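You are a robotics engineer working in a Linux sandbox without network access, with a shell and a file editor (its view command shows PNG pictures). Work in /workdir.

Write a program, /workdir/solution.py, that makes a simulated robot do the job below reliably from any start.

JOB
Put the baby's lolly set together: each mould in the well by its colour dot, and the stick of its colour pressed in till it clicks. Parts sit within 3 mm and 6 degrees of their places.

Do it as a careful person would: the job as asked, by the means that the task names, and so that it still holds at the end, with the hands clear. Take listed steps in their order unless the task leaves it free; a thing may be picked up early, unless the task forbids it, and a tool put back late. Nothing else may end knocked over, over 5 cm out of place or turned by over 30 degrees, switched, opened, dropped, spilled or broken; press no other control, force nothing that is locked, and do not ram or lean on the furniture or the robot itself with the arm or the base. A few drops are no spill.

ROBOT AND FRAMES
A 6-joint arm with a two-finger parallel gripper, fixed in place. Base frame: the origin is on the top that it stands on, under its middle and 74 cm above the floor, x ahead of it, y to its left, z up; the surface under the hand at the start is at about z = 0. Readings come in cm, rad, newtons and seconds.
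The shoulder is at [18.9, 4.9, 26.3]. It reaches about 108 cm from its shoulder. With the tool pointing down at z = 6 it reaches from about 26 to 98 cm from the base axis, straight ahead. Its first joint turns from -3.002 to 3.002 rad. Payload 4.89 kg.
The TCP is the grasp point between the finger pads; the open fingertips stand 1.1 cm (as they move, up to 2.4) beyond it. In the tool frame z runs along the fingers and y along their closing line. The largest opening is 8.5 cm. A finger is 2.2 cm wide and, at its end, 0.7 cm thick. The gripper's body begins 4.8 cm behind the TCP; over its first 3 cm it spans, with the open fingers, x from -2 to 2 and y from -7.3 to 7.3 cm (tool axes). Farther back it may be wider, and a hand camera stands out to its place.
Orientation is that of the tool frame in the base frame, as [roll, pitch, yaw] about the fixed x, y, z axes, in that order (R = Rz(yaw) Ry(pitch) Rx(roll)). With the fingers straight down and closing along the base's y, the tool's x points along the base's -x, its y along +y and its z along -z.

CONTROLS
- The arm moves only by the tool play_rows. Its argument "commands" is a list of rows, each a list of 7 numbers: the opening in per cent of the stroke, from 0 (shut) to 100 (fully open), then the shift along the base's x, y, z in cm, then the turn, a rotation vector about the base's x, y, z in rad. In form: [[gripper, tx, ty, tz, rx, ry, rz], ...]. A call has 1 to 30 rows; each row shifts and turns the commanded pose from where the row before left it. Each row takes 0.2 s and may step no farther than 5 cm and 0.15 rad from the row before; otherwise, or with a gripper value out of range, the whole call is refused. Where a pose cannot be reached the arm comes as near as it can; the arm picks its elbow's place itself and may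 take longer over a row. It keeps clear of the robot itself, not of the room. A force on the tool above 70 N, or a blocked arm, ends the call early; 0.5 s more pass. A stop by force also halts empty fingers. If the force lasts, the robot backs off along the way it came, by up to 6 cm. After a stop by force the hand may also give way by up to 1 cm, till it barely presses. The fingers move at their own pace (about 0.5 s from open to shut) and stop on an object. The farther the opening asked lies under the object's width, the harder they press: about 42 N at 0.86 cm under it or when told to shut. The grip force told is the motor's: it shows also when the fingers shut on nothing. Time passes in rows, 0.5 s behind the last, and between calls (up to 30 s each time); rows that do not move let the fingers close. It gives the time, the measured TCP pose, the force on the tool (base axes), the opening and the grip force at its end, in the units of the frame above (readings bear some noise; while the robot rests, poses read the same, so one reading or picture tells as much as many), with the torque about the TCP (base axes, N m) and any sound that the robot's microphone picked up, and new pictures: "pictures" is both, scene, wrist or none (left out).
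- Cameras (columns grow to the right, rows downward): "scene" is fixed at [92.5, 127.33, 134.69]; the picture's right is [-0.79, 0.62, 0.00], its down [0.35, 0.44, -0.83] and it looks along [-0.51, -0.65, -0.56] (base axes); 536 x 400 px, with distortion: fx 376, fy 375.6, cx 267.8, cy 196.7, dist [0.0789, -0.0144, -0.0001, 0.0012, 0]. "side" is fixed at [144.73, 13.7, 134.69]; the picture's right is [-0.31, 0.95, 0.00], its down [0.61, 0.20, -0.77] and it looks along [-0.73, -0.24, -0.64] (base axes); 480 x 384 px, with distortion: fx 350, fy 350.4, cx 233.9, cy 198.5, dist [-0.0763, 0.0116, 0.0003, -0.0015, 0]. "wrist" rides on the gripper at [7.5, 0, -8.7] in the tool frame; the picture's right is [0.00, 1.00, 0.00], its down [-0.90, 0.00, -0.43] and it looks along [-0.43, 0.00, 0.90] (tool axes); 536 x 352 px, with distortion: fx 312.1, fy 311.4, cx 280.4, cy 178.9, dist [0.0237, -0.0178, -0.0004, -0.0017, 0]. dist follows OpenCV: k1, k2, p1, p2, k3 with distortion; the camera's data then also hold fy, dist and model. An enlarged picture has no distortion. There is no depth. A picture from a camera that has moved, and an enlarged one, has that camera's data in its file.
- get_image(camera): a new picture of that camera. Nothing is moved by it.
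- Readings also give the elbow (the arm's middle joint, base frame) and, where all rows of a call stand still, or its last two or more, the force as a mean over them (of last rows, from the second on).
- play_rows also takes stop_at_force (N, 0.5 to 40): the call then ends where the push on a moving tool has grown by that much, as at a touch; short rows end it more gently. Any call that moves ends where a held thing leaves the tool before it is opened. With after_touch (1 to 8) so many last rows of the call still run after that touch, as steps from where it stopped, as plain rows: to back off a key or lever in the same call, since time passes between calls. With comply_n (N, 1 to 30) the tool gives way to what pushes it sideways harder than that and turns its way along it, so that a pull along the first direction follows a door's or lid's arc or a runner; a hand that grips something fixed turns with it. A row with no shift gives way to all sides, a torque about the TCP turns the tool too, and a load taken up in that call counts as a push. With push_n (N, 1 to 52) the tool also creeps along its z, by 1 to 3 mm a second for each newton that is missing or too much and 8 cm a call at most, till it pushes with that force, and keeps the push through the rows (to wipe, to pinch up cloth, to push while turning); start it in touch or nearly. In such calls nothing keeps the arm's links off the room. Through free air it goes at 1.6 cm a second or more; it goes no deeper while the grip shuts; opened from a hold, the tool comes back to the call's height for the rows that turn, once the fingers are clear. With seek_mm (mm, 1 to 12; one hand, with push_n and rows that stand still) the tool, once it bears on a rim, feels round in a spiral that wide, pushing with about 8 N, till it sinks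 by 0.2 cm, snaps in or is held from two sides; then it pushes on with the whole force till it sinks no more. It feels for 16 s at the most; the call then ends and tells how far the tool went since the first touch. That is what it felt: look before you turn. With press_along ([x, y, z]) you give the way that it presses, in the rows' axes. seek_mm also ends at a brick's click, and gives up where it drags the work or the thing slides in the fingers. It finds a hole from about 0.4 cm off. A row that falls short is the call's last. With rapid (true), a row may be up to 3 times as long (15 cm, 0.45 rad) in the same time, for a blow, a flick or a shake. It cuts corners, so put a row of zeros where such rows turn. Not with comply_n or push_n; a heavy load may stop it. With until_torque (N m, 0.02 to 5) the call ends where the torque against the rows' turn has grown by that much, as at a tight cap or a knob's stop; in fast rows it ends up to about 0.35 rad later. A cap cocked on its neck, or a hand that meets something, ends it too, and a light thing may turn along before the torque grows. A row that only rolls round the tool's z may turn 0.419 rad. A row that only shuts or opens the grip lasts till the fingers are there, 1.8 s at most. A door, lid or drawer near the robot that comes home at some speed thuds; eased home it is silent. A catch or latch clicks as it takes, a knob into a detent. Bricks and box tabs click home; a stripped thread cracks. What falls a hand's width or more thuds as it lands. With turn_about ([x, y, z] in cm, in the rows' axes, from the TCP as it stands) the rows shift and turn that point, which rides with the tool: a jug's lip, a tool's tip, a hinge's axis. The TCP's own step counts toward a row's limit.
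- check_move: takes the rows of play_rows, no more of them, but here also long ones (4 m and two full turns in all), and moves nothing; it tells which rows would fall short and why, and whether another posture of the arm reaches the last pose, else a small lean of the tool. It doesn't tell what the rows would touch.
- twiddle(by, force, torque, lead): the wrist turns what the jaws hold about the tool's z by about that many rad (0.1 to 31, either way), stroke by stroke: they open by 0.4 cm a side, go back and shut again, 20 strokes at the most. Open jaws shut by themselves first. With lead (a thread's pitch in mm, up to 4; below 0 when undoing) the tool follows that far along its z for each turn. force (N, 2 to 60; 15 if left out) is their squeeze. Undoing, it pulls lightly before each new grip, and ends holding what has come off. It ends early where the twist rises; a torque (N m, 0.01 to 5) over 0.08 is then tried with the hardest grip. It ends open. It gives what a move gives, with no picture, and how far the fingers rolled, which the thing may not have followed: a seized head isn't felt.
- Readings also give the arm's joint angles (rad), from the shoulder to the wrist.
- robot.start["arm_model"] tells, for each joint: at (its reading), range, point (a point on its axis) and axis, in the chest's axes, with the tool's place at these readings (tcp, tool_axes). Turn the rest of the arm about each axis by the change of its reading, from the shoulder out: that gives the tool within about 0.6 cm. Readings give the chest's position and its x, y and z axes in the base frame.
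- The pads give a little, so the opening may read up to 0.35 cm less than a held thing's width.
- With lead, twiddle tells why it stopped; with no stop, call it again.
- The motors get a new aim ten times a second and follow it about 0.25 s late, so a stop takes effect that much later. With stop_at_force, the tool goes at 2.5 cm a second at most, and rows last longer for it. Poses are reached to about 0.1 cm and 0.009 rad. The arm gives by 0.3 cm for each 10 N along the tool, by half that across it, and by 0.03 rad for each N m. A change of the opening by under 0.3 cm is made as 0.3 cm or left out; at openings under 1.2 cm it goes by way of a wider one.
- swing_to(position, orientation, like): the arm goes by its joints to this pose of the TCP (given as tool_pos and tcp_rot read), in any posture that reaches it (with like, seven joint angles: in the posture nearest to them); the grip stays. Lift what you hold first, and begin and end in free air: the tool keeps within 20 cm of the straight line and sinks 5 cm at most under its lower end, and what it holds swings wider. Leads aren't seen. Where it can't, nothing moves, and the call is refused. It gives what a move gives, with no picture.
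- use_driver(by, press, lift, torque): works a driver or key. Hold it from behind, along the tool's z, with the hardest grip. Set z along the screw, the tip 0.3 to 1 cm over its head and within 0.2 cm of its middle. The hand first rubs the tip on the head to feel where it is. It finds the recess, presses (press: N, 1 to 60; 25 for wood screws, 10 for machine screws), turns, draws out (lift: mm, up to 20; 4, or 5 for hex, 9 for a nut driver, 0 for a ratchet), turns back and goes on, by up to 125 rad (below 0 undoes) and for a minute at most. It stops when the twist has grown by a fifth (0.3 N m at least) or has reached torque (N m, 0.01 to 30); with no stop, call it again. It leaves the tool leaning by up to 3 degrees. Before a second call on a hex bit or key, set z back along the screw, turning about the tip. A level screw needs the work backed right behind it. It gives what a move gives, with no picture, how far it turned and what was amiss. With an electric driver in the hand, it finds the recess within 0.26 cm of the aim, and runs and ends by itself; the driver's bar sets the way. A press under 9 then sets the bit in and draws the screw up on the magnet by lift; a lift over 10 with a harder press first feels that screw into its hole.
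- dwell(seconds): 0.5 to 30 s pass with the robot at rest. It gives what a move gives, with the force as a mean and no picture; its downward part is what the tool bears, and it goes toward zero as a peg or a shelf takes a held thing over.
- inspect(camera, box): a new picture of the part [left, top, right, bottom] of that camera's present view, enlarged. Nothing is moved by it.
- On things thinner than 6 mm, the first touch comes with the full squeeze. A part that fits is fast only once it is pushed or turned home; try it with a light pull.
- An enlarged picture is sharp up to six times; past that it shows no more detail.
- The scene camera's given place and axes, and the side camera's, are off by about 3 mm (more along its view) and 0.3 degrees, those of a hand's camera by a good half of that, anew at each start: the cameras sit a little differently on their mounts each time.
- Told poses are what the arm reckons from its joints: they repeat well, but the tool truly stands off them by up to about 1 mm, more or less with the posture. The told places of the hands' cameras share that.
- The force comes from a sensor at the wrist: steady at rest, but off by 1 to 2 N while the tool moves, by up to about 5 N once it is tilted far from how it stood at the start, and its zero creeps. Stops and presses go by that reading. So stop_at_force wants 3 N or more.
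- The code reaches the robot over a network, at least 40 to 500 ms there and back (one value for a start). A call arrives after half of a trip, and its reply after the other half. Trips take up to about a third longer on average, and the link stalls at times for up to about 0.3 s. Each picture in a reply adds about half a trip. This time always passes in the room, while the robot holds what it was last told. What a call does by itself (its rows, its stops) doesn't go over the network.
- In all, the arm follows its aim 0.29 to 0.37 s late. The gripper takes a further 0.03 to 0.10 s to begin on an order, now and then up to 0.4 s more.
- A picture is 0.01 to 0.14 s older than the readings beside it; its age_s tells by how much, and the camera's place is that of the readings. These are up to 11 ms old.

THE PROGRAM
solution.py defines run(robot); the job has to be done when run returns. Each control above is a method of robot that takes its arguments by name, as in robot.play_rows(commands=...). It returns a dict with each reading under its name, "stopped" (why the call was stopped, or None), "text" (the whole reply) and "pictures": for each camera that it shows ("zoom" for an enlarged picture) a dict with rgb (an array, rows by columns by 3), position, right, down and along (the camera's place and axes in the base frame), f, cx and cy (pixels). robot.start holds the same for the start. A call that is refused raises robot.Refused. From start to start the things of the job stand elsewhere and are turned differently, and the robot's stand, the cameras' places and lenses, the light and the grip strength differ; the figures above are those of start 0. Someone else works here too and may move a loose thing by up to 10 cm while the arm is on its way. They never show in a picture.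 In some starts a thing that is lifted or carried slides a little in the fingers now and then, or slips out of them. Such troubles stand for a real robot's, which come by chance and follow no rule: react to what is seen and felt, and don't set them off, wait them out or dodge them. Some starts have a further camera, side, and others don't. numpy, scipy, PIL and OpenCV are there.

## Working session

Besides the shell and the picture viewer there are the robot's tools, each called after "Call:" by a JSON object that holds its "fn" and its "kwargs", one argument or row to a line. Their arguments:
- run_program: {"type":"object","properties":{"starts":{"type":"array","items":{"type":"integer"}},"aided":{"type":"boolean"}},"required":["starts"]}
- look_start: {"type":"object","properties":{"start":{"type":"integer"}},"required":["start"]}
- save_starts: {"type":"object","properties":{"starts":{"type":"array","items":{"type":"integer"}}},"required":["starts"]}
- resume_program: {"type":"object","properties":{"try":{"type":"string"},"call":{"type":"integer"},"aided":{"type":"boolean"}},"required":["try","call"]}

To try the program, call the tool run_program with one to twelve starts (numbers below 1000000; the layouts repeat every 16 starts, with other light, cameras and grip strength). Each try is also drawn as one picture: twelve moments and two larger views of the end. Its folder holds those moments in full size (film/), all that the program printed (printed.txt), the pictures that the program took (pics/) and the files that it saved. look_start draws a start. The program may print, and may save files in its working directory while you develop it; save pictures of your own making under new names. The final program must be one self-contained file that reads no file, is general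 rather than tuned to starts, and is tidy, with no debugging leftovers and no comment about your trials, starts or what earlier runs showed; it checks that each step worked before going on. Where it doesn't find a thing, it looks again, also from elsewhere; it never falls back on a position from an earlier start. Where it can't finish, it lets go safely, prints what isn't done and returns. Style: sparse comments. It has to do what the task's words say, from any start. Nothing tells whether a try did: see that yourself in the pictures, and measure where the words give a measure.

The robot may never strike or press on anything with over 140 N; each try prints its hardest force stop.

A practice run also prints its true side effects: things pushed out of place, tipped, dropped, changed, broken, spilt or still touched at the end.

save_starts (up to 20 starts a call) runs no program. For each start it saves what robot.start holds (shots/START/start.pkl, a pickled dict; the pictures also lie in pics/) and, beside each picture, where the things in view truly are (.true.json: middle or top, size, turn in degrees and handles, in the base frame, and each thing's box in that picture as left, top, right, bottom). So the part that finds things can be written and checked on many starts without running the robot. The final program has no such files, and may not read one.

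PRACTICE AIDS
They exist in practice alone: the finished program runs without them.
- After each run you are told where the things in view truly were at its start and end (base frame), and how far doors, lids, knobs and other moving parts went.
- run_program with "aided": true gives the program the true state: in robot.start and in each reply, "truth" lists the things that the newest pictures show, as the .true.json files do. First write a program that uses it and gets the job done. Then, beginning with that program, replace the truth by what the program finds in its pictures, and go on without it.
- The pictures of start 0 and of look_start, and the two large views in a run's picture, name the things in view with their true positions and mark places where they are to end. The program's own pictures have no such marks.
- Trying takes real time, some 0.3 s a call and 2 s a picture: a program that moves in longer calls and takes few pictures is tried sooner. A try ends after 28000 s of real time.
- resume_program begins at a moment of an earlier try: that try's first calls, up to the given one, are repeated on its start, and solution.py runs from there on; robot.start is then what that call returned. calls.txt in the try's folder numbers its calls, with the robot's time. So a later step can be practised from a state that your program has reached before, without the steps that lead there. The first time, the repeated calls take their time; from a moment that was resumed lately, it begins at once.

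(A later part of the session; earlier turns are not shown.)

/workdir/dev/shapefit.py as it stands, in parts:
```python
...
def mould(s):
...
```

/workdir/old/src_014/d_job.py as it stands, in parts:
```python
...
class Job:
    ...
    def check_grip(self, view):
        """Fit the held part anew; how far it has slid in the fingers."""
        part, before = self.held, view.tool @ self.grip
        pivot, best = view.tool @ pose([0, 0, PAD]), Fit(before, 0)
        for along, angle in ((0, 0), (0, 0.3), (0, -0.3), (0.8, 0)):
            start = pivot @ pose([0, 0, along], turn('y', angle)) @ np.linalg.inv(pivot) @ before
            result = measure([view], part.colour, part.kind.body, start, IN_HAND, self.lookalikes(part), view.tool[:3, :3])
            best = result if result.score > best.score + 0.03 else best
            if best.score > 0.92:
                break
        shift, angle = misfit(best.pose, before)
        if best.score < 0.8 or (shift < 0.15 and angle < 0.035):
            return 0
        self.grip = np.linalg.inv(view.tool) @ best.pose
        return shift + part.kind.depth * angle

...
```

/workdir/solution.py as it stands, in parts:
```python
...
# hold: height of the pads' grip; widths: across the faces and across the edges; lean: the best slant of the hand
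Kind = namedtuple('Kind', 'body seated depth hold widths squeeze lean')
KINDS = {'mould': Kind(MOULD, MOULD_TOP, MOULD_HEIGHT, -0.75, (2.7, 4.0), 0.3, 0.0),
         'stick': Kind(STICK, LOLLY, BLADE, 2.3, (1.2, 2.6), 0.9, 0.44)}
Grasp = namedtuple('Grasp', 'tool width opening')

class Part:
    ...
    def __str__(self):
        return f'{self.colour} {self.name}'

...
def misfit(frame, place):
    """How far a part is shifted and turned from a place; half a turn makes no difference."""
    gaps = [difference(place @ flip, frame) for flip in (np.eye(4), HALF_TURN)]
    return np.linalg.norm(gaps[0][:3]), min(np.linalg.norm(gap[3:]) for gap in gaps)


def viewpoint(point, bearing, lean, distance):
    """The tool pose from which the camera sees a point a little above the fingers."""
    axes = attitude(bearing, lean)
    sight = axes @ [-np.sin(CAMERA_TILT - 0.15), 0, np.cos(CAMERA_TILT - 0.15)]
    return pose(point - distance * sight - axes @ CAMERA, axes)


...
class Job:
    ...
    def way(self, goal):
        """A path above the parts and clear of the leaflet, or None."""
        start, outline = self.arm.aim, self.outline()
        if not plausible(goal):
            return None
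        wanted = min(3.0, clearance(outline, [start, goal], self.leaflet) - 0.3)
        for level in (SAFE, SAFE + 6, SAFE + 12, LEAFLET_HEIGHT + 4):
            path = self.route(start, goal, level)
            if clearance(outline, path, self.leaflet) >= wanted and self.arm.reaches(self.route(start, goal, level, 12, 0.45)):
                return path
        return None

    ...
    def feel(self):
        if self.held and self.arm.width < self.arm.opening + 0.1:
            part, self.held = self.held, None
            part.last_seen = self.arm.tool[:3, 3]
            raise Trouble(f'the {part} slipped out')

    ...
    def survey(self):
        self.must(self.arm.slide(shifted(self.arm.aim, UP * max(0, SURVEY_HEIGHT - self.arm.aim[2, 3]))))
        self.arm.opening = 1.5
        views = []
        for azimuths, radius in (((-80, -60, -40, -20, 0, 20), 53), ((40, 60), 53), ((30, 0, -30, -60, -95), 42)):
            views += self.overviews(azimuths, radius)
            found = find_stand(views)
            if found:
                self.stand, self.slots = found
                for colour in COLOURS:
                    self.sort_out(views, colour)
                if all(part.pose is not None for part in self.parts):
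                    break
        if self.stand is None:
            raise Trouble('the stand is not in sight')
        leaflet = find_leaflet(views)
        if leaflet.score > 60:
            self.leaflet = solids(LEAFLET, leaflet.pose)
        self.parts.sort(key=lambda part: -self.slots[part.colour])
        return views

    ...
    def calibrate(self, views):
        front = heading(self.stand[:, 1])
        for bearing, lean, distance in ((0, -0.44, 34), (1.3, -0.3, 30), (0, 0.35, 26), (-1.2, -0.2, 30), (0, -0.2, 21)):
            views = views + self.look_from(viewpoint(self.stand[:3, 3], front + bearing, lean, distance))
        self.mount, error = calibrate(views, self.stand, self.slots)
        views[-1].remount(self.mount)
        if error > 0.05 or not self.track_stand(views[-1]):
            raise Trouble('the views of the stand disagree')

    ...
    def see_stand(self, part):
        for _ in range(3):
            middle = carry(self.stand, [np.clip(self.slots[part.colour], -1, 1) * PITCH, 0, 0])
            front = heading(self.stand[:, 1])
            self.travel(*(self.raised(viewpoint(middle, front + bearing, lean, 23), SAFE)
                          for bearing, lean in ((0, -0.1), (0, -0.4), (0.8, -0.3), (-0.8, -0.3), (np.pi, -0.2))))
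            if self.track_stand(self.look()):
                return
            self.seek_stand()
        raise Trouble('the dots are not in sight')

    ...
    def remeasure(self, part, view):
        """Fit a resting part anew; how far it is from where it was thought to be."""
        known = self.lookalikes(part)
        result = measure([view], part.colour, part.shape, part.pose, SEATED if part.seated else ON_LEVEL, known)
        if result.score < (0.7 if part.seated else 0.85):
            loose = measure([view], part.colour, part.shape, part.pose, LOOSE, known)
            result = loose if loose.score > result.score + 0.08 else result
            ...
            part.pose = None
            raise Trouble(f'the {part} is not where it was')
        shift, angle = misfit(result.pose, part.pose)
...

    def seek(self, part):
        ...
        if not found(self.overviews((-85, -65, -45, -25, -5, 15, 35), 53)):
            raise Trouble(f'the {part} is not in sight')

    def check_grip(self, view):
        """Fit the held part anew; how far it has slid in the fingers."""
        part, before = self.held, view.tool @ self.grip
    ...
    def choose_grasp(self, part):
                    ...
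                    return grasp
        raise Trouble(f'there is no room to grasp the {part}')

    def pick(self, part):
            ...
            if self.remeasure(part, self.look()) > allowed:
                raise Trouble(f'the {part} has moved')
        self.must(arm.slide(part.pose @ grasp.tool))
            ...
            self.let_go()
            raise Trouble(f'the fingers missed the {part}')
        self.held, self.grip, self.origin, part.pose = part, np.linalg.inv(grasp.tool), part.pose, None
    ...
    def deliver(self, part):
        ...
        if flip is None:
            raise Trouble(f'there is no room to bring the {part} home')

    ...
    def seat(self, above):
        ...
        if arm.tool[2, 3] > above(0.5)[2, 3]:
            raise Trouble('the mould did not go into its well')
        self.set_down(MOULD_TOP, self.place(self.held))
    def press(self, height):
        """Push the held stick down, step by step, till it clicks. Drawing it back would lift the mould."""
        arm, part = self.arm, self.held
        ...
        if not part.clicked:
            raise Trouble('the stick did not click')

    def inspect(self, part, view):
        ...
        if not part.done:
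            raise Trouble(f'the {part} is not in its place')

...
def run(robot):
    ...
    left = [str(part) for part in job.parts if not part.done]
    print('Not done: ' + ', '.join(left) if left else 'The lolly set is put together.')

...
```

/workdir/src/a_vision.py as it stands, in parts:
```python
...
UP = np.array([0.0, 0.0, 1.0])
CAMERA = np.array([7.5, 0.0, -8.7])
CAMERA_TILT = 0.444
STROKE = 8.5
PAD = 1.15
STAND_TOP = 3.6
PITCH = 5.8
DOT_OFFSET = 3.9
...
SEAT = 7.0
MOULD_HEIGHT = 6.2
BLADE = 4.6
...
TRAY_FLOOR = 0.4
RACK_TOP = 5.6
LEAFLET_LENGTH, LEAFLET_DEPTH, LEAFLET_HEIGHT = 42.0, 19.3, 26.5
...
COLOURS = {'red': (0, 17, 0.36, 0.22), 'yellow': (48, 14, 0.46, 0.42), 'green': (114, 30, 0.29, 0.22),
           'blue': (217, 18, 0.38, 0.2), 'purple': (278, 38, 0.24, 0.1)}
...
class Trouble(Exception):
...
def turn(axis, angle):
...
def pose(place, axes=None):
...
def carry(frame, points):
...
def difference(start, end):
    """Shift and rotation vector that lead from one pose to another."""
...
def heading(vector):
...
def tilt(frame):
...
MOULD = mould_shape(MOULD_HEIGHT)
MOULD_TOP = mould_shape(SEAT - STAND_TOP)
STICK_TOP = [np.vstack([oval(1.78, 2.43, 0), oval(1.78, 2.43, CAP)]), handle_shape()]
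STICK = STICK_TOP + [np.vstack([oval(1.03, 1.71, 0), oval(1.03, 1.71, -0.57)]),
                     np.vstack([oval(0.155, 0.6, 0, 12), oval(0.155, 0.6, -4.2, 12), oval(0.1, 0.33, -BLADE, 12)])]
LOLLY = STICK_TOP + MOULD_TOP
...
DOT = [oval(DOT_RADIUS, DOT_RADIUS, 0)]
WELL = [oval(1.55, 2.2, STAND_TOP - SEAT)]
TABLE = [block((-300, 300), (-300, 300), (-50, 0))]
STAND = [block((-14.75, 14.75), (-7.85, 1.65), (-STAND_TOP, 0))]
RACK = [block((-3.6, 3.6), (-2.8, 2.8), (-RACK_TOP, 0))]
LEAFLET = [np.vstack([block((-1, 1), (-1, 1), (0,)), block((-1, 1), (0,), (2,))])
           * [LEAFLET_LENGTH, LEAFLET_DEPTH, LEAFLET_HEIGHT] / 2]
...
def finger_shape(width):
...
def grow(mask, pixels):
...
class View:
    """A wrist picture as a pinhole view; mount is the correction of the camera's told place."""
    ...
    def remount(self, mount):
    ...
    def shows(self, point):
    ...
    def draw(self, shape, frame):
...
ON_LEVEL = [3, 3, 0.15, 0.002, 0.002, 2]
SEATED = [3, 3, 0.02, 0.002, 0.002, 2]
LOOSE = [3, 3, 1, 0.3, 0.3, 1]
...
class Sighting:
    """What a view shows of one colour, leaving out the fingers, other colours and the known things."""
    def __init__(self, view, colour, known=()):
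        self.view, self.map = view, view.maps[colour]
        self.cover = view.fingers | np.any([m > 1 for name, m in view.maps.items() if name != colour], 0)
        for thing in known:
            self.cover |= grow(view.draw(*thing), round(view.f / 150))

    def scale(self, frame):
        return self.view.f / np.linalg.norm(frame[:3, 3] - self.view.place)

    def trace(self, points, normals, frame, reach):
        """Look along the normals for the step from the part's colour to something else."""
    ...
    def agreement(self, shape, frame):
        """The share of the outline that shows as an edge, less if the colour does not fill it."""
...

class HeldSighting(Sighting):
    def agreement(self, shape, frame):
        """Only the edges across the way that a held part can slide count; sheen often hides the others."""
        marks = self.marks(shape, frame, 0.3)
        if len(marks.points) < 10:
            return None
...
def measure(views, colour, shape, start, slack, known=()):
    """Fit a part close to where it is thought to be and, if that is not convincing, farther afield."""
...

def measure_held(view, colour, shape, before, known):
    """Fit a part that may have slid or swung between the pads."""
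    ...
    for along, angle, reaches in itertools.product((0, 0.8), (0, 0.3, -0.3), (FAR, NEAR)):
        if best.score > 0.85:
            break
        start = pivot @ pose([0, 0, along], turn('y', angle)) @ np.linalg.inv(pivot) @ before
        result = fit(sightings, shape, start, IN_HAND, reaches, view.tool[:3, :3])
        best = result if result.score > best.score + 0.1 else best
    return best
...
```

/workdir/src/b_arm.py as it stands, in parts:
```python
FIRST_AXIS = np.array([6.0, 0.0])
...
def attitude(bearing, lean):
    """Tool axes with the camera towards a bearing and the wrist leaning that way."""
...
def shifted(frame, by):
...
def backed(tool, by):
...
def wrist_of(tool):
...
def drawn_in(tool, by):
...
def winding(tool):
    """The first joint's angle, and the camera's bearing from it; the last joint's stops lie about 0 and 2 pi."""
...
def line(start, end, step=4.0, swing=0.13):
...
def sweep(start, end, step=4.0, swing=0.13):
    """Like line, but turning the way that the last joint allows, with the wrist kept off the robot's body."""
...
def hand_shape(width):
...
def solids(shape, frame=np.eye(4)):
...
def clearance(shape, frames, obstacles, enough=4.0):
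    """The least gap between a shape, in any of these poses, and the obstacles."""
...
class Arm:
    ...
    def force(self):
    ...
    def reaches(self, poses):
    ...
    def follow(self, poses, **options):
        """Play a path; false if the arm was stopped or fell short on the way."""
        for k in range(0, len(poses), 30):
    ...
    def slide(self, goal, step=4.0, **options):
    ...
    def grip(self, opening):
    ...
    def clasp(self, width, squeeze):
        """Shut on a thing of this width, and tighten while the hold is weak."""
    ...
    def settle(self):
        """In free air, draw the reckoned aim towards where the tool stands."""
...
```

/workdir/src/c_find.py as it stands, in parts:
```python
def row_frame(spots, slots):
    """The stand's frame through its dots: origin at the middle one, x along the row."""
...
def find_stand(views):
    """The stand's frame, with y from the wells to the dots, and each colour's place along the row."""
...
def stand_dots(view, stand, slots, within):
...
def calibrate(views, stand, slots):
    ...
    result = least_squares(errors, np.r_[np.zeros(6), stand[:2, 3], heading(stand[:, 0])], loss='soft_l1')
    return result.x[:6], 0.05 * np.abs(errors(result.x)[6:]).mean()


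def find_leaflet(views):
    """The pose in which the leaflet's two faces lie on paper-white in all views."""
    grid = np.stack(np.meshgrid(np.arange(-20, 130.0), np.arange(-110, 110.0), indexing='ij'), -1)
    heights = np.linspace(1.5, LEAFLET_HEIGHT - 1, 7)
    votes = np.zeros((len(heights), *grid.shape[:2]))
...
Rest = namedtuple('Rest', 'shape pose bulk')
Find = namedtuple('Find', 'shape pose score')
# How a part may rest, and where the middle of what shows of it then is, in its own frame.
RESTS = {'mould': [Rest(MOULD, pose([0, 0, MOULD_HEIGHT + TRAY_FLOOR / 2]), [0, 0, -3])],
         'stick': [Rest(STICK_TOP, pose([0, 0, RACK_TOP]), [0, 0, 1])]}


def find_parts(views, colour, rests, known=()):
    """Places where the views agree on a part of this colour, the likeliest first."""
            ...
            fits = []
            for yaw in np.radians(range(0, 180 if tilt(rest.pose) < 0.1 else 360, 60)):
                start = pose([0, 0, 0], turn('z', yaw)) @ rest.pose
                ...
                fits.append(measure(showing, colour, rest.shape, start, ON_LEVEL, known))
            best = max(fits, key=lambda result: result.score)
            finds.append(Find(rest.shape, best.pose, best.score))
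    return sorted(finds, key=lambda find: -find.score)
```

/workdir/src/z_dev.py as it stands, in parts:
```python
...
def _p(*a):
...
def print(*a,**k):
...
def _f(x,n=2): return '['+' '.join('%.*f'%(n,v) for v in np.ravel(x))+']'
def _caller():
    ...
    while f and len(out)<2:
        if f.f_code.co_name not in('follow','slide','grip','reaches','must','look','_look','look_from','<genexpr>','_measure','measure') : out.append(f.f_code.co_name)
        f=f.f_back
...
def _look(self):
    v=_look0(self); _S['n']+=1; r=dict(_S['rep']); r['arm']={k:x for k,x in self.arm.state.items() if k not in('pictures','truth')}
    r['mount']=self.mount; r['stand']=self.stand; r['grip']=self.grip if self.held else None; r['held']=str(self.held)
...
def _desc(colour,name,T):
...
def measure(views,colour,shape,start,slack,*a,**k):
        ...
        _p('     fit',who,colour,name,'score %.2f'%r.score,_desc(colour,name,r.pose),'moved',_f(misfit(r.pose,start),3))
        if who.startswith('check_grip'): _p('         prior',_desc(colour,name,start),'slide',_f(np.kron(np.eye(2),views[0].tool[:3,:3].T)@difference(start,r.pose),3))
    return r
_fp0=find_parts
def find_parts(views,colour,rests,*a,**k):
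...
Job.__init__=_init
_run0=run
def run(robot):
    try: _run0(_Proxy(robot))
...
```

View /tmp/a.png

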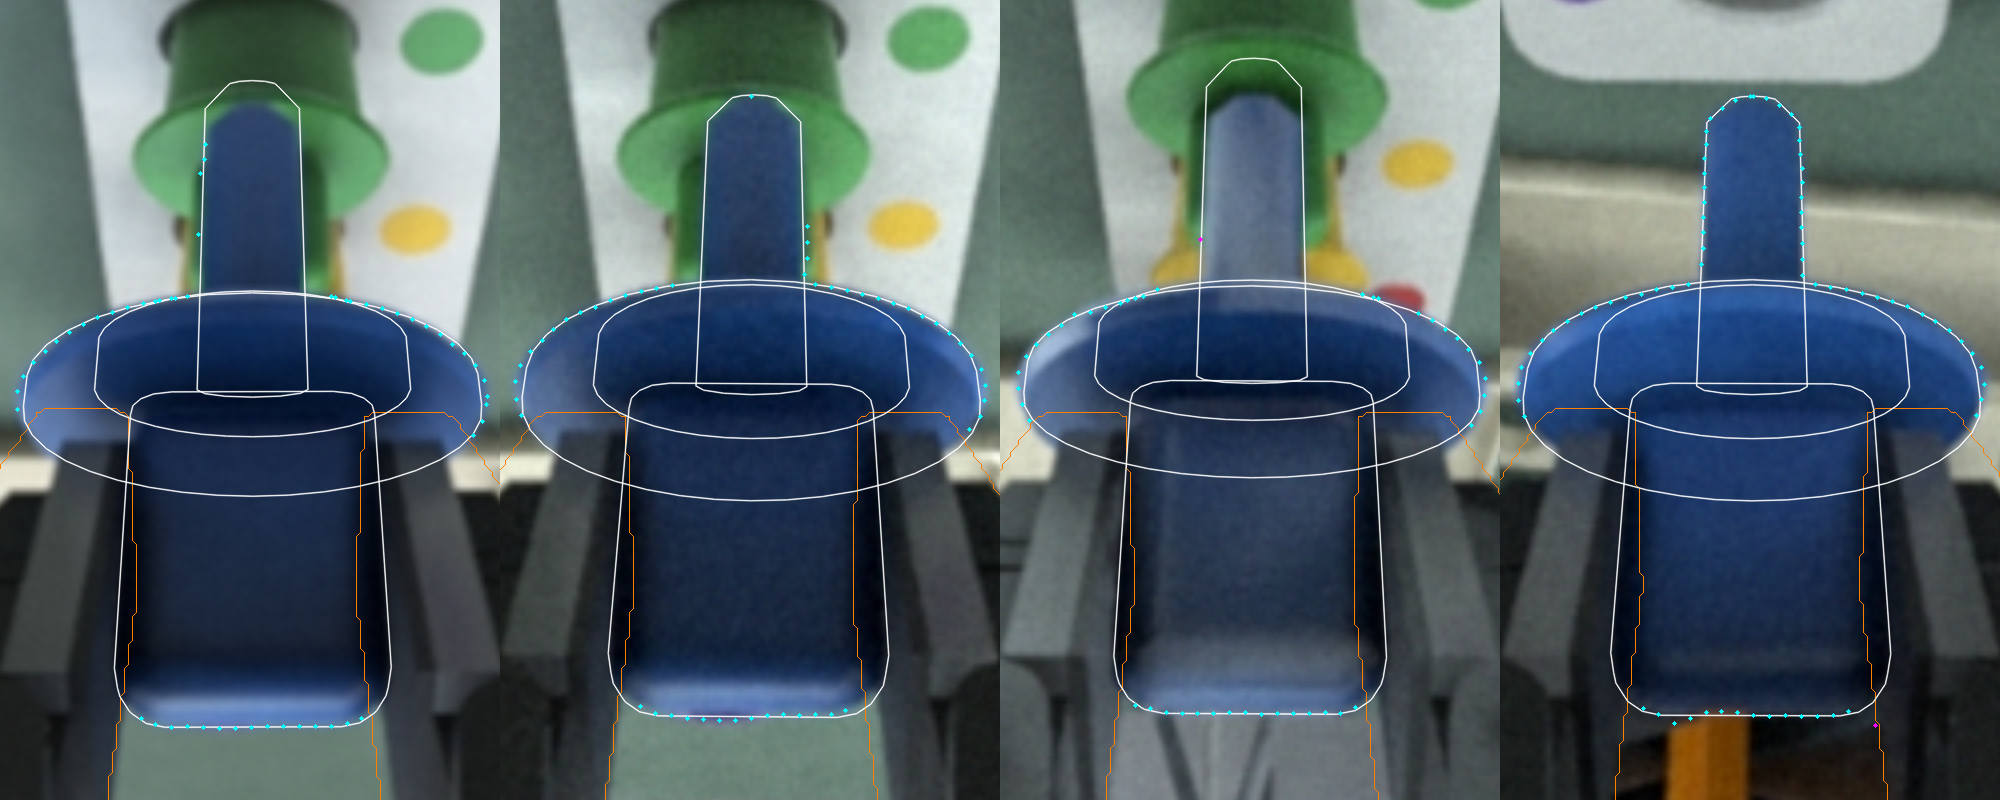

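```bash
cd /workdir; python3 - <<'E'
def sub(f,a,b):
    s=open(f).read(); assert s.count(a)==1,(f,a,s.count(a)); open(f,'w').write(s.replace(a,b))
A='src/a_vision.py'; D='src/d_job.py'
sub(A,'''        self.view, self.map = view, view.maps[colour]
        self.cover = view.fingers | np.any([m > 1 for name, m in view.maps.items() if name != colour], 0)
        for thing in known:
            self.cover |= grow(view.draw(*thing), round(view.f / 150))
''','''        self.view, self.map = view, view.maps[colour]
        self.cover = view.fingers | self.in_front(colour)
        for thing in known:
            self.cover |= grow(view.draw(*thing), round(view.f / 150))

    def in_front(self, colour):
        return np.any([levels > 1 for name, levels in self.view.maps.items() if name != colour], 0)
''')
sub(A,'''class HeldSighting(Sighting):
''','''class HeldSighting(Sighting):
    def in_front(self, colour):
        return 0

''')
sub(A,'''        if best.score > 0.85:
            break''','''        if best.score > 0.92:
            break''')
sub(A,"best.score + 0.1 else best","best.score + 0.07 else best")
E
time python3 dev/e12.py
```

```text
('mould', 'face', 'truth') 130 score min/5/50 [0.83 0.91 1.  ] err 50/95/max [0.15 0.23 0.28] ang [0.45 0.8  1.06]
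('mould', 'face', 0.5) 261 score min/5/50 [0.83 0.93 1.  ] err 50/95/max [0.01 0.04 0.87] ang [0.16 0.96 6.08]
('mould', 'face', 1) 261 score min/5/50 [0.79 0.93 1.  ] err 50/95/max [0.01 0.05 0.89] ang [0.17 0.95 6.44]
('stick', 'face', 'truth') 54 score min/5/50 [0.92 0.96 1.  ] err 50/95/max [0.12 0.24 0.27] ang [0.28 0.68 0.8 ]
('stick', 'face', 0.5) 108 score min/5/50 [0.89 0.96 1.  ] err 50/95/max [0.   0.   0.02] ang [0.09 0.24 0.29]
('stick', 'face', 1) 108 score min/5/50 [0.89 0.96 1.  ] err 50/95/max [0.   0.02 0.16] ang [0.09 0.25 0.55]
('stick', 'edge', 'truth') 5 score min/5/50 [1. 1. 1.] err 50/95/max [0.09 0.13 0.14] ang [0.59 1.13 1.22]
('stick', 'edge', 0.5) 14 score min/5/50 [0.96 0.97 1.  ] err 50/95/max [0.   0.01 0.01] ang [0.05 0.1  0.11]
('stick', 'edge', 1) 14 score min/5/50 [0.96 0.97 1.  ] err 50/95/max [0.   0.05 0.13] ang [0.06 0.12 0.18]
5
014_start11/v030.pkl yellow mould low 0.83 [0.09 0.01]
014_start25/v033.pkl yellow mould low 0.85 [0.36 0.02]
015_start100154/v030.pkl yellow mould low 0.82 [0.23 0.02]
015_start80120/v030.pkl yellow mould P0.5 0.91 vs 0.94 0.87 6.1
015_start80120/v030.pkl yellow mould P1 0.92 vs 0.94 0.89 6.4
real	0m37.185s
user	0m34.607s
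sys	0m2.333s
```

```bash
cd /workdir; python3 - <<'E'
import glob,re
for D in sorted(glob.glob('runs/01[45]_start*')):
    out=[];cur=[]
    for l in open(D+'/trace.txt'):
        m=re.search(r'#\d+ (\w+)<(\w+) \d+ \[(\S+) (\S+) (\S+)\] F \[(\S+) (\S+) (\S+)\]',l)
        if not m: continue
        if m.group(1)=='press':
            cur.append((float(m.group(5)),float(m.group(8)),'snap' in l))
        elif cur:
            s=[c for c in cur if c[2]]
            out.append('%.0f@%s'%(max(c[1] for c in cur)-cur[0][1],'%.2f'%s[0][0] if s else 'none')); cur=[]
    print(D[5:],' '.join(out))
E
grep -h "seat<deliver 1[0-9] " runs/015_start*/trace.txt | grep -c stopped;  grep -h "seat<deliver 1[0-9] " runs/015_start*/trace.txt | grep stopped | head -1 | cut -c1-400
```

```text
014_start10 4@10.85 6@10.65 5@10.33 4@10.68 5@10.42
014_start11 4@10.29 6@10.34 3@10.32 5@10.33 8@10.32
014_start12 6@10.43 4@10.34 4@10.44 6@10.50
014_start13 5@10.35 5@10.61 6@10.30 5@10.33 4@10.66
014_start14 4@10.49 5@10.29 4@10.41 4@10.43 4@10.33
014_start15 5@10.31 3@10.49 4@10.42 4@10.61 4@10.44
014_start17 4@10.49 3@10.40 5@10.36 5@10.76 4@10.47
014_start25 5@10.34 3@10.40 5@10.50 0@none 3@10.39
014_start5 5@10.70 4@10.43 4@10.40 4@10.47 3@10.41
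014_start6 3@10.71 4@10.37 4@10.80 4@10.47 5@10.43
014_start7 5@10.39 5@10.28 5@10.30 4@10.45 4@10.32
014_start8 5@10.45 7@10.33 4@10.28 4@10.26 3@10.24
015_start1001 4@10.43 6@10.22 4@10.45 4@10.29 3@10.41
015_start100154 4@10.55 4@10.34 5@10.32 4@11.02 4@10.34
015_start110171 5@10.36 4@10.42 7@10.33 4@10.65 8@10.34
015_start120188 5@10.27 3@10.67 3@10.48 6@10.34 4@10.46
015_start2018 3@10.42 5@10.41 5@10.96 4@10.79 5@10.31
015_start3035 4@10.46 8@10.34 4@10.38 6@10.35
015_start4052 4@10.50 4@10.35 4@10.43 4@10.47 3@10.46
015_start50069 4@10.30 3@10.36 7@10.28 4@10.42 4@10.41
015_start60086 4@10.45 7@10.38 3@10.48 4@10.45 6@10.46
015_start70103 5@10.33 4@10.30 4@10.43 4@10.47 5@10.28
015_start80120 6@10.34 3@10.26 4@10.47 3@10.44 4@10.27
015_start900137 4@10.44 6@10.22 4@10.42 1@none 4@10.31 4@10.45
63
  72.8 #58 seat<deliver 18 [53.43 14.02 7.50] F [0.3 0.2 0.4] M [-0.03 0.02 0.00] w 2.64 20.1 j7 0.798 stopped in row 18: the force on the tool changed by as much as was asked; the commanded pose now lies on the row's line, as far along as the tool got
```

```bash
cd /workdir; cat > src/d_job.py <<'E'


SAFE = 12.5
SURVEY_HEIGHT = 42
HALF_TURN = pose([0, 0, 0], turn('z', np.pi))
LEANS = np.radians((-70, -62, -55, -45, -35, -25, -12, 0, 12, 25, 32, 40, 48, 55, 62, 70))
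ENGAGED = 2.8
PRESS_LIMIT = 35

# hold: height of the pads' grip; widths: across the faces and across the edges; lean: the best slant of the hand
Kind = namedtuple('Kind', 'body seated depth hold widths squeeze lean')
KINDS = {'mould': Kind(MOULD, MOULD_TOP, MOULD_HEIGHT, -0.75, (2.7, 4.0), 0.3, 0.0),
         'stick': Kind(STICK, LOLLY, BLADE, 2.3, (1.2, 2.6), 0.9, 0.44)}
Grasp = namedtuple('Grasp', 'tool width')


class Part:
    def __init__(self, colour, name):
        self.colour, self.name, self.kind = colour, name, KINDS[name]
        self.pose = self.shape = self.perch = self.last_seen = None
        self.done = self.clicked = False

    def __str__(self):
        return f'{self.colour} {self.name}'

    @property
    def seated(self):
        return self.pose is not None and self.shape is self.kind.seated

    def lies(self, shape, frame):
        self.shape, self.pose, self.last_seen = shape, frame, frame[:3, 3]
        if shape is STICK_TOP and abs(frame[2, 3] - RACK_TOP) < 0.6 and tilt(frame) < 0.15:
            self.perch = frame


def misfit(frame, place):
    """How far a part is shifted and turned from a place; half a turn makes no difference."""
    gaps = [difference(place @ flip, frame) for flip in (np.eye(4), HALF_TURN)]
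    return np.linalg.norm(gaps[0][:3]), min(np.linalg.norm(gap[3:]) for gap in gaps)


def lowest(shape, frame):
    return carry(frame, np.vstack(shape))[:, 2].min()


def viewpoint(point, bearing, lean, distance):
    """The tool pose from which the camera sees a point a little above the fingers."""
    axes = attitude(bearing, lean)
    sight = axes @ [-np.sin(CAMERA_TILT - 0.15), 0, np.cos(CAMERA_TILT - 0.15)]
    return pose(point - distance * sight - axes @ CAMERA, axes)


def plausible(tool):
    return np.linalg.norm(wrist_of(tool)) > 24 and 0.1 < winding(tool)[1] < 2 * np.pi - 0.1


class Job:
    def __init__(self, robot):
        self.robot = robot
        self.arm = Arm(robot)
        self.mount = np.zeros(6)
        self.stand = self.slots = None
        self.leaflet = []
        self.parts = [Part(colour, name) for colour in COLOURS for name in KINDS]
        self.held = self.grip = self.origin = None

    # What is known

    def place(self, part):
        return self.stand @ pose([self.slots[part.colour] * PITCH, -DOT_OFFSET, SEAT - STAND_TOP])

    def within(self, part, frame, shift, angle):
        return bool(np.all(np.less(misfit(frame, self.place(part)), (shift, angle))))

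    def twin(self, part):
        return next(other for other in self.parts if other.colour == part.colour and other is not part)

    def lookalikes(self, part, shape=None):
        """Known things of the part's colour, given the shape that it shows."""
        twin = self.twin(part)
        things = [(DOT, self.stand @ pose([self.slots[part.colour] * PITCH, 0, 0]))]
        if shape is part.kind.seated or twin.seated:
            things.append((WELL, self.place(part)))
        if twin.pose is not None and not (shape is part.kind.seated and twin.seated):
            things.append((twin.shape, twin.pose))
        return things

    def obstacles(self, part):
        things = [(TABLE, np.eye(4)), (STAND, self.stand)]
        things += [(RACK, other.perch) for other in self.parts if other.perch is not None]
        things += [(other.shape, other.pose) for other in self.parts if other is not part and other.pose is not None]
        return [solid for thing in things for solid in solids(*thing)]

    def outline(self):
        load = [carry(self.grip, piece) for piece in self.held.kind.body] if self.held else []
        return hand_shape(max(self.arm.opening, self.arm.width)) + load

    # Moving

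    def raised(self, tool, level):
        return shifted(tool, UP * max(0, level - lowest(self.outline(), tool)))

    def route(self, start, goal, level, *pace):
        up, over = self.raised(start, level), self.raised(goal, level)
        return line(start, up, *pace) + sweep(up, over, *pace) + line(over, goal, *pace)

    def attains(self, poses, level=SAFE):
        return self.arm.reaches(self.route(self.arm.aim, poses[0], level, 12, 0.45) + poses[1:])

    def way(self, goal, room=0.5):
        """A path above the parts and clear of the leaflet, or None."""
        start, outline = self.arm.aim, self.outline()
        if not plausible(goal) or clearance(outline, [goal], self.leaflet) < room:
            return None
        wanted = min(3.0, clearance(outline, [start, goal], self.leaflet) - 0.3)
        for level in (SAFE, SAFE + 6, SAFE + 12, LEAFLET_HEIGHT + 4):
            path = self.route(start, goal, level)
            if clearance(outline, path, self.leaflet) >= wanted and self.attains([goal], level):
                return path
        return None

    def go(self, goal, room=0.5):
        """Move to a pose if there is a way to it."""
        path = self.way(goal, room)
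        if path:
            self.must(self.arm.follow(path))
            self.arm.settle()
        return bool(path)

    def travel(self, *goals):
        if not any(self.go(goal) for goal in goals):
            raise Trouble('there is no way to there')

    def must(self, arrived):
        self.feel()
        if not arrived:
            raise Trouble('the arm was stopped')

    def feel(self):
        if self.held and self.arm.width < self.arm.opening + 0.1:
            part, self.held = self.held, None
            part.last_seen = self.arm.tool[:3, 3]
            raise Trouble(f'the {part} slipped out')

    def let_go(self):
        self.arm.grip(min(STROKE, self.arm.width + 0.7))
        self.held = None

    def withdraw(self):
        if not self.held:
            self.arm.slide(backed(self.arm.aim, np.clip(SAFE - self.arm.aim[2, 3], 0, 5)), 1.5)
        self.arm.slide(self.raised(self.arm.aim, SAFE), 1.5)

    # Looking

    def look(self):
        picture = self.robot.get_image(camera='wrist')['pictures']['wrist']
        return View(picture, self.arm.tool, self.arm.width, self.mount)

    def look_from(self, goals):
        return [self.look() for goal in goals if self.go(goal, 3)]

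    def overviews(self, azimuths, radius=53):
        return self.look_from(pose(np.r_[FIRST_AXIS + radius * np.array([np.cos(azimuth), np.sin(azimuth)]), SURVEY_HEIGHT],
                                   attitude(azimuth + np.pi / 2, -CAMERA_TILT)) for azimuth in np.radians(azimuths))

    def survey(self):
        self.must(self.arm.slide(shifted(self.arm.aim, UP * max(0, SURVEY_HEIGHT - self.arm.aim[2, 3]))))
        self.arm.opening = 1.5
        views = []
        for azimuths, radius in (((-80, -60, -40, -20, 0, 20), 53), ((40, 60), 53), ((30, 0, -30, -60, -95), 42)):
            views += self.overviews(azimuths, radius)
            found = find_stand(views)
            if found:
                self.stand, self.slots = found
                self.sort_out(self.parts, lambda part: find_parts(views, part.colour, RESTS[part.name][:1]))
                if all(part.pose is not None for part in self.parts):
                    break
        if not found:
            raise Trouble('the stand is not in sight')
        leaflet = find_leaflet(views)
        if leaflet.score > 60:
            self.leaflet = solids(LEAFLET, leaflet.pose)
        self.parts.sort(key=lambda part: -self.slots[part.colour])
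        return views

    def sort_out(self, parts, finds_of):
        """Give each spot to the part whose shape fits it best."""
        for part in parts:
            part.pose = part.perch = None
        finds = [(find, part) for part in parts for find in finds_of(part) if find.score > 0.66]
        for find, part in sorted(finds, key=lambda pair: -pair[0].score):
            twin = self.twin(part)
            apart = twin.pose is None or misfit(find.pose, twin.pose)[0] > 3.5
            if part.pose is None and (apart or find.shape is part.kind.seated):
                part.lies(find.shape, find.pose)

    def calibrate(self, views):
        front = heading(self.stand[:, 1])
        stations = ((0, -0.44, 34), (1.3, -0.3, 30), (0, 0.35, 26), (-1.2, -0.2, 30), (0, -0.2, 21))
        views = views + self.look_from(viewpoint(self.stand[:3, 3], front + side, lean, distance)
                                       for side, lean, distance in stations)
        mount, error = calibrate(views, self.stand, self.slots)
        views[-1].remount(mount)
        if error > 0.05 or not self.track_stand(views[-1]):
            raise Trouble('the views of the stand disagree')
        self.mount = mount

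    def set_stand(self, frame):
        for part in self.parts:
            if part.seated:
                part.pose = frame @ np.linalg.inv(self.stand) @ part.pose
        self.stand = frame

    def track_stand(self, view):
        spots = stand_dots(view, self.stand, self.slots, 0.8)
        if len({colour for colour, _ in spots}) < 3:
            return False
        frame, error = row_frame(spots, self.slots)
        if error < 0.12:
            self.set_stand(frame)
        return error < 0.12

    def see_stand(self, slot):
        """A view that shows the dots about a place in the row."""
        stations = [(0, -0.1), (0, -0.4), (0.8, -0.3), (-0.8, -0.3), (np.pi, -0.2)]
        for attempt in range(3):
            middle, front = carry(self.stand, [np.clip(slot, -1, 1) * PITCH, 0, 0]), heading(self.stand[:, 1])
            self.travel(*(self.raised(viewpoint(middle, front + side, lean, 23), SAFE) for side, lean in stations[attempt:]))
            view = self.look()
            if self.track_stand(view):
                return view
            self.seek_stand()
        raise Trouble('the dots are not in sight')

    def seek_stand(self):
        views, azimuth = [], np.degrees(heading(self.stand[:2, 3] - FIRST_AXIS))
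        for offset in (-15, -30, 0, -45, 15):
            views += self.overviews([azimuth + offset])
            found = find_stand(views)
            if found and found[1] == self.slots:
                return self.set_stand(found[0])

    def finds(self, part, views):
        """Where the views may show a part, be it loose or in its well."""
        shape = part.kind.seated
        finds = find_parts(views, part.colour, RESTS[part.name], self.lookalikes(part))
        if part.name == 'mould' or self.twin(part).seated:
            finds.append(Find(shape, *refit(views, part.colour, shape, self.place(part), self.lookalikes(part, shape))))
        return finds

    def gone(self, part, views):
        scores = [Sighting(view, part.colour, self.lookalikes(part)).agreement(part.shape, part.pose) for view in views]
        return max((score for score in scores if score is not None), default=1) < 0.4

    def seek(self, part):
        """Look round where a part was last seen, then all over; others that have moved are found anew with it."""
        self.arm.opening = 1.5
        for near in (True, False):
            if near and part.last_seen is not None:
                spot = part.last_seen * [1, 1, 0]
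                views = self.look_from(viewpoint(spot, heading(spot[:2] - FIRST_AXIS) + side, -0.3, 42) for side in (2, 3.1, 4.2))
            else:
                views = self.overviews((-85, -65, -45, -25, -5, 15, 35), 46 if near else 56)
            lost = [other for other in self.parts if other.pose is None or not other.seated and self.gone(other, views)]
            self.sort_out(lost, lambda other: self.finds(other, views))
            if part.pose is not None:
                return
        part.last_seen = None
        raise Trouble(f'the {part} is not in sight')

    def refit(self, part, view):
        return refit([view], part.colour, part.shape, part.pose, self.lookalikes(part, part.shape))

    def remeasure(self, part, view):
        """Fit a resting part anew; how far it is from where it was thought to be."""
        result = self.refit(part, view)
        if result.score < 0.7:
            part.pose = None
            raise Trouble(f'the {part} is not where it was')
        shift, angle = misfit(result.pose, part.pose)
        part.lies(part.shape, result.pose)
        return shift + 2 * angle

    def check_grip(self, view):
        """Fit the held part anew; how far it has slid in the fingers."""
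        part, before = self.held, view.tool @ self.grip
        result = measure_held(view, part.colour, part.kind.body, before, self.lookalikes(part))
        shift, angle = misfit(result.pose, before)
        if result.score < 0.75 or (shift < 0.2 and angle < 0.035):
            return 0
        self.grip = np.linalg.inv(view.tool) @ result.pose
        return shift + part.kind.depth * angle

    def inspect(self, part, view):
        """Make sure that a part is home, from a second viewpoint if the first leaves doubt."""
        result = self.refit(part, view)
        if result.score < 0.7 or not self.within(part, result.pose, 0.3, 0.1):
            part.done = False
            self.remeasure(part, self.see_stand(self.slots[part.colour]))
            if not self.within(part, part.pose, 0.3, 0.1):
                raise Trouble(f'the {part} is not in its place')
        part.done = True

    # Handling

    def delivery(self, part, grip, width):
        """The way round in which the hand has room to bring a part home, or None."""
        hand, obstacles, options = hand_shape(width + 0.7), self.obstacles(part), []
        for flip in (np.eye(4), HALF_TURN):
            tool = self.place(part) @ flip @ np.linalg.inv(grip)
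            poses = [shifted(tool, UP * z) for z in (10, 4, 0)]
            swept = poses + [backed(tool, 7)]
            if plausible(tool) and clearance(hand, swept, obstacles) > 0.05 and clearance(hand, swept, self.leaflet) > 1.5:
                options.append((-tool[:3, 0] @ self.stand[:3, 1], flip, poses + [shifted(tool, -0.7 * UP)]))
        for spare, (_, flip, poses) in itertools.product((1.5, 0), sorted(options, key=lambda option: option[0])):
            if self.attains([drawn_in(frame, spare) for frame in poses]):
                return flip
        return None

    def grasps(self, part):
        """Ways to take a part, the handiest first."""
        kind, options = part.kind, []
        for quarter, lean in itertools.product(range(4), LEANS):
            edgewise = quarter % 2 == 0
            width = kind.widths[edgewise]
            tool = part.pose @ backed(pose(UP * kind.hold, attitude(quarter * np.pi / 2, lean)), PAD)
            lift = max(0, lowest(kind.body, part.pose) + 0.3 - lowest(finger_shape(width)[:2], tool))
            tool, slant = shifted(tool, UP * lift), np.arccos(-tool[2, 2])
            room = clearance(hand_shape(4), [tool, backed(tool, 10)], self.leaflet, 5)
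            if slant < 1.05 and abs(tool[2, 1]) < 0.4 and room > 1 and plausible(tool):
                # The camera sees a held stick's blade only where the hand leans its way.
                cost = abs(lean - kind.lean) + 0.6 * (lean < kind.lean - 0.05 and kind.lean > 0) + 0.7 * edgewise
                cost += lift + max(0, slant - 0.7) + 0.15 * (5 - room) + 0.05 * abs(winding(tool)[1] - np.pi)
                options.append((cost, Grasp(np.linalg.inv(part.pose) @ tool, width)))
        return [grasp for _, grasp in sorted(options, key=lambda option: option[0])]

    def approach(self, part):
        """Go before a part for the handiest grasp that has room at both ends of the carry."""
        obstacles = self.obstacles(part)
        for grasp in self.grasps(part):
            tool = part.pose @ grasp.tool
            poses = [backed(tool, back) for back in (10, 7, 4.5, 2, 0)] + [shifted(tool, UP * z) for z in (4, 8, 12)]
            gap = next((gap for gap in (1.6, 1.2, 0.9) if clearance(hand_shape(grasp.width + gap), poses, obstacles) > 0.1), 0)
            if (gap and self.attains([drawn_in(frame, 0.15) for frame in poses[::2]])
                    and self.delivery(part, np.linalg.inv(grasp.tool), grasp.width) is not None):
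                self.arm.opening = grasp.width + gap
                if self.go(poses[0]):
                    return grasp
        raise Trouble(f'there is no room to grasp the {part}')

    def pick(self, part):
        arm = self.arm
        for _ in range(3):
            grasp = self.approach(part)
            if self.remeasure(part, self.look()) < 1.2:
                break
        for back, allowed in ((4.5, 0.8), (0, 0.6)):
            self.must(arm.slide(backed(part.pose @ grasp.tool, back), 0.5, stop_at_force=5))
            arm.settle()
            if self.remeasure(part, self.look()) > allowed:
                raise Trouble(f'the {part} has moved')
        self.must(arm.slide(part.pose @ grasp.tool))
        arm.clasp(grasp.width, part.kind.squeeze)
        if abs(arm.width - grasp.width) > 0.25:
            self.let_go()
            raise Trouble(f'the fingers missed the {part}')
        self.held, self.grip, self.origin, part.pose = part, np.linalg.inv(grasp.tool), part.pose, None

    def set_down(self, shape, frame):
        part = self.held
        self.let_go()
        part.lies(shape, frame)
        self.must(self.arm.slide(backed(self.arm.aim, 7), 1.5))

    def put_back(self):
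        """Set the held part down where it came from or, with no way there, on what is below it."""
        arm = self.arm
        if self.go(self.raised(self.origin @ np.linalg.inv(self.grip), SAFE)):
            self.check_grip(self.look())
            self.go(self.raised(self.origin @ np.linalg.inv(self.grip), SAFE))
        arm.slide(shifted(arm.aim, -UP * lowest(self.outline(), arm.aim)), 0.4, stop_at_force=4)
        self.feel()
        self.set_down(self.held.shape, arm.tool @ self.grip)

    def deliver(self, part):
        arm = self.arm
        self.must(arm.slide(self.raised(arm.aim, SAFE), 1.5))
        self.see_stand(self.slots[part.colour])

        def above(height):
            return shifted(self.place(part) @ flip @ np.linalg.inv(self.grip), UP * height)

        for _ in range(3):
            flip = self.delivery(part, self.grip, arm.width)
            if flip is None:
                raise Trouble(f'there is no room to bring the {part} home')
            self.travel(above(SAFE + part.kind.depth - SEAT))
            view = self.look()
            self.track_stand(view)
            if self.check_grip(view) < 0.8:
                break
        if part.name == 'mould':
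            self.seat(above)
        else:
            self.must(arm.slide(above(BLADE + 1), 0.5, stop_at_force=4))
            self.must(arm.slide(above(ENGAGED), 0.4, stop_at_force=4))
            self.press(ENGAGED)

    def seat(self, above):
        arm = self.arm
        self.must(arm.slide(above(4.2), 0.5, stop_at_force=4))
        view = self.look()
        self.track_stand(view)
        self.check_grip(view)
        self.must(arm.slide(above(3.8), 0.4, stop_at_force=4))
        arm.slide(above(-0.6), 0.25, stop_at_force=4)
        self.feel()
        if arm.tool[2, 3] > above(0.8)[2, 3]:
            raise Trouble('the mould did not go into its well')
        self.set_down(MOULD_TOP, self.place(self.held))

    def press(self, height):
        """Push the held stick down, step by step, till it clicks. Drawing it back would lift the mould."""
        arm, part = self.arm, self.held
        rest, push, moving, arm.heard = arm.force[2], 0, True, ''
        while moving and not arm.heard and height > -2 and push < PRESS_LIMIT:
            step = 0.45 if height > 0.7 and push < 12 else 0.2
            height -= step
            moving = arm.slide(shifted(arm.aim, -step * UP), 0.15)
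            push = arm.force[2] - rest
        arm.slide(shifted(arm.aim, UP * max(0, arm.tool[2, 3] - arm.aim[2, 3])))
        self.set_down(LOLLY, self.place(part))
        part.clicked |= 'snap' in arm.heard or 'click' in arm.heard
        if not part.clicked:
            raise Trouble('the stick did not click')

    def handle(self, part):
        if not self.held:
            if part.pose is None:
                self.seek(part)
            if part.seated and self.within(part, part.pose, 0.3, 0.1) and (part.name == 'mould' or part.clicked):
                return self.inspect(part, self.look())
            self.pick(part)
        if part.shape is LOLLY and self.within(part, self.arm.tool @ self.grip, 1, 0.15):
            self.press(0.7)
        else:
            self.deliver(part)
        self.inspect(part, self.look())

    def attempt(self, topic, step):
        """Run a step; if it fails, say why and draw the hand clear."""
        try:
            step()
            return True
        except Trouble as trouble:
            print(f'{topic}: {trouble}')
            self.withdraw()
            return False

    def fit_in(self, part):
        for attempt in range(6):
            if self.attempt(part, lambda: self.handle(part)):
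                return
            if self.held and attempt % 3 == 2:
                self.attempt(part, self.put_back)

    def review(self):
        view = self.see_stand(0)
        for part in self.parts:
            if part.done and (part.name == 'stick' or not self.twin(part).seated):
                self.attempt(part, lambda: self.inspect(part, view))

    def work(self):
        if not any(self.attempt('survey', lambda: self.calibrate(self.survey())) for _ in range(3)):
            return
        for _ in range(2):
            for part in self.parts:
                if not self.held and not part.done and (part.name == 'mould' or self.twin(part).done):
                    self.fit_in(part)
            if self.held:
                self.attempt(self.held, self.put_back)
            self.attempt('review', self.review)
            if all(part.done for part in self.parts):
                return


def run(robot):
    job = Job(robot)
    job.work()
    left = [str(part) for part in job.parts if not part.done]
    print('Not done: ' + ', '.join(left) if left else 'The lolly set is put together.')
E
python3 - <<'E'
def sub(f,a,b):
    s=open(f).read(); assert s.count(a)==1,(f,a,s.count(a)); open(f,'w').write(s.replace(a,b))
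A='src/a_vision.py'; C='src/c_find.py'; Z='src/z_dev.py'; B='src/b_arm.py'
sub(A,'''def measure_held(''','''def refit(views, colour, shape, start, known):
    """Fit a resting part: on its level or, if that is clearly worse, free to rise and tilt."""
    level = measure(views, colour, shape, start, SEATED if shape is MOULD_TOP or shape is LOLLY else ON_LEVEL, known)
    if level.score > 0.82:
        return level
    loose = measure(views, colour, shape, start, LOOSE, known)
    return loose if loose.score > level.score + 0.1 else level


def measure_held(''')
sub(A,'''        if best.score > 0.92:
            break''','''        if best.score > (0.92 if shape is STICK else 0.8):
            break''')
sub(C,'''RESTS = {'mould': [Rest(MOULD, pose([0, 0, MOULD_HEIGHT + TRAY_FLOOR / 2]), [0, 0, -3])],
         'stick': [Rest(STICK_TOP, pose([0, 0, RACK_TOP]), [0, 0, 1])]}
''','''RESTS = {'mould': [Rest(MOULD, pose([0, 0, MOULD_HEIGHT + TRAY_FLOOR / 2]), [0, 0, -3]),
                   Rest(MOULD, pose([0, 0, MOULD_HEIGHT + STAND_TOP]), [0, 0, -3]),
                   Rest(MOULD, pose([0, 0, 1.45], turn('y', 1.54)), [0, 0, -3]),
                   Rest(MOULD, pose([0, 0, 1.37 + STAND_TOP], turn('y', 1.54)), [0, 0, -3]),
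                   Rest(MOULD, pose([0, 0, 2.1], turn('x', 1.52)), [0, 0, -3])],
         'stick': [Rest(STICK_TOP, pose([0, 0, RACK_TOP]), [0, 0, 1]),
                   Rest(STICK, pose([0, 0, 1.75], turn('y', 1.9)), [0, 0, 0.3]),
                   Rest(STICK, pose([0, 0, 1.75 + STAND_TOP], turn('y', 1.9)), [0, 0, 0.3]),
                   Rest(STICK, pose([0, 0, 1.75], turn('y', 1.22)), [0, 0, 0.3])]}
''')
sub(C,'''            for yaw in np.radians(range(0, 180 if tilt(rest.pose) < 0.1 else 360, 60)):''','''            for yaw in np.radians(range(0, 180, 60) if tilt(rest.pose) < 0.1 else range(0, 360, 40)):''')
sub(C,'''            best = max(fits, key=lambda result: result.score)
''','''            best = max(fits, key=lambda result: result.score)
            if len(rests) > 1 and best.score > 0.25:
                best = refit(showing, colour, rest.shape, best.pose, known)
''')
sub(Z,"""        if who.startswith('check_grip'): _p('         prior',_desc(colour,name,start),'slide',_f(np.kron(np.eye(2),views[0].tool[:3,:3].T)@difference(start,r.pose),3))
    return r
""","""    return r
_mh0=measure_held
def measure_held(view,colour,shape,start,known):
    r=_mh0(view,colour,shape,start,known); name='mould' if shape is MOULD else 'stick'
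    _p('     fit',_caller(),colour,name,'score %.2f'%r.score,_desc(colour,name,r.pose),'slide',_f(np.kron(np.eye(2),view.tool[:3,:3].T)@difference(start,r.pose),2))
    return r
""")
sub(Z,"'_measure','measure')","'_measure','measure','refit','go','<listcomp>','<lambda>','attains')")
sub(Z,"if who.startswith('find_parts')" if False else "_run0=run\n","""FAULTS=%FAULTS%
_follow0=Arm.follow
def _follow(self,poses,**o):
    j=_S['job']
    if 'rng' not in _S:
        _S['rng']=np.random.default_rng(int(self.robot.start['pictures']['wrist']['rgb'].sum()))
        _S['plan']={str(j.parts[i]):_S['rng'].random() for i in _S['rng'].choice(10,FAULTS,replace=False)}
    f=_sys._getframe(1)
    if j.held and str(j.held) in _S['plan'] and f.f_code.co_name=='go' and f.f_back.f_back.f_back.f_code.co_name=='see_stand':
        u=_S['plan'].pop(str(j.held)); k=int(round(u*len(poses))); keep=self.opening
        if k: _follow0(self,poses[:k],**o)
        self.opening=self.width+1; _follow0(self,[self.aim]*3); self.opening=keep; _follow0(self,[self.aim]*3)
        _p('DROP',j.held,'%.2f'%u); return False
    return _follow0(self,poses,**o)
Arm.follow=_follow
_run0=run
""")
E
cat > dev/build.sh <<'E'
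#!/bin/bash
cd /workdir; if [ "$1" = final ]; then cat src/[a-y]_*.py > solution.py; else cat src/[a-z]_*.py | sed "s/%FAULTS%/${1:-0}/" > solution.py; fi; (cd /tmp; python3 -c "import sys; sys.dont_write_bytecode=True; sys.path.insert(0,'/workdir'); import solution"); wc -l solution.py
E
dev/build.sh 3
```

```text
1326 solution.py
```

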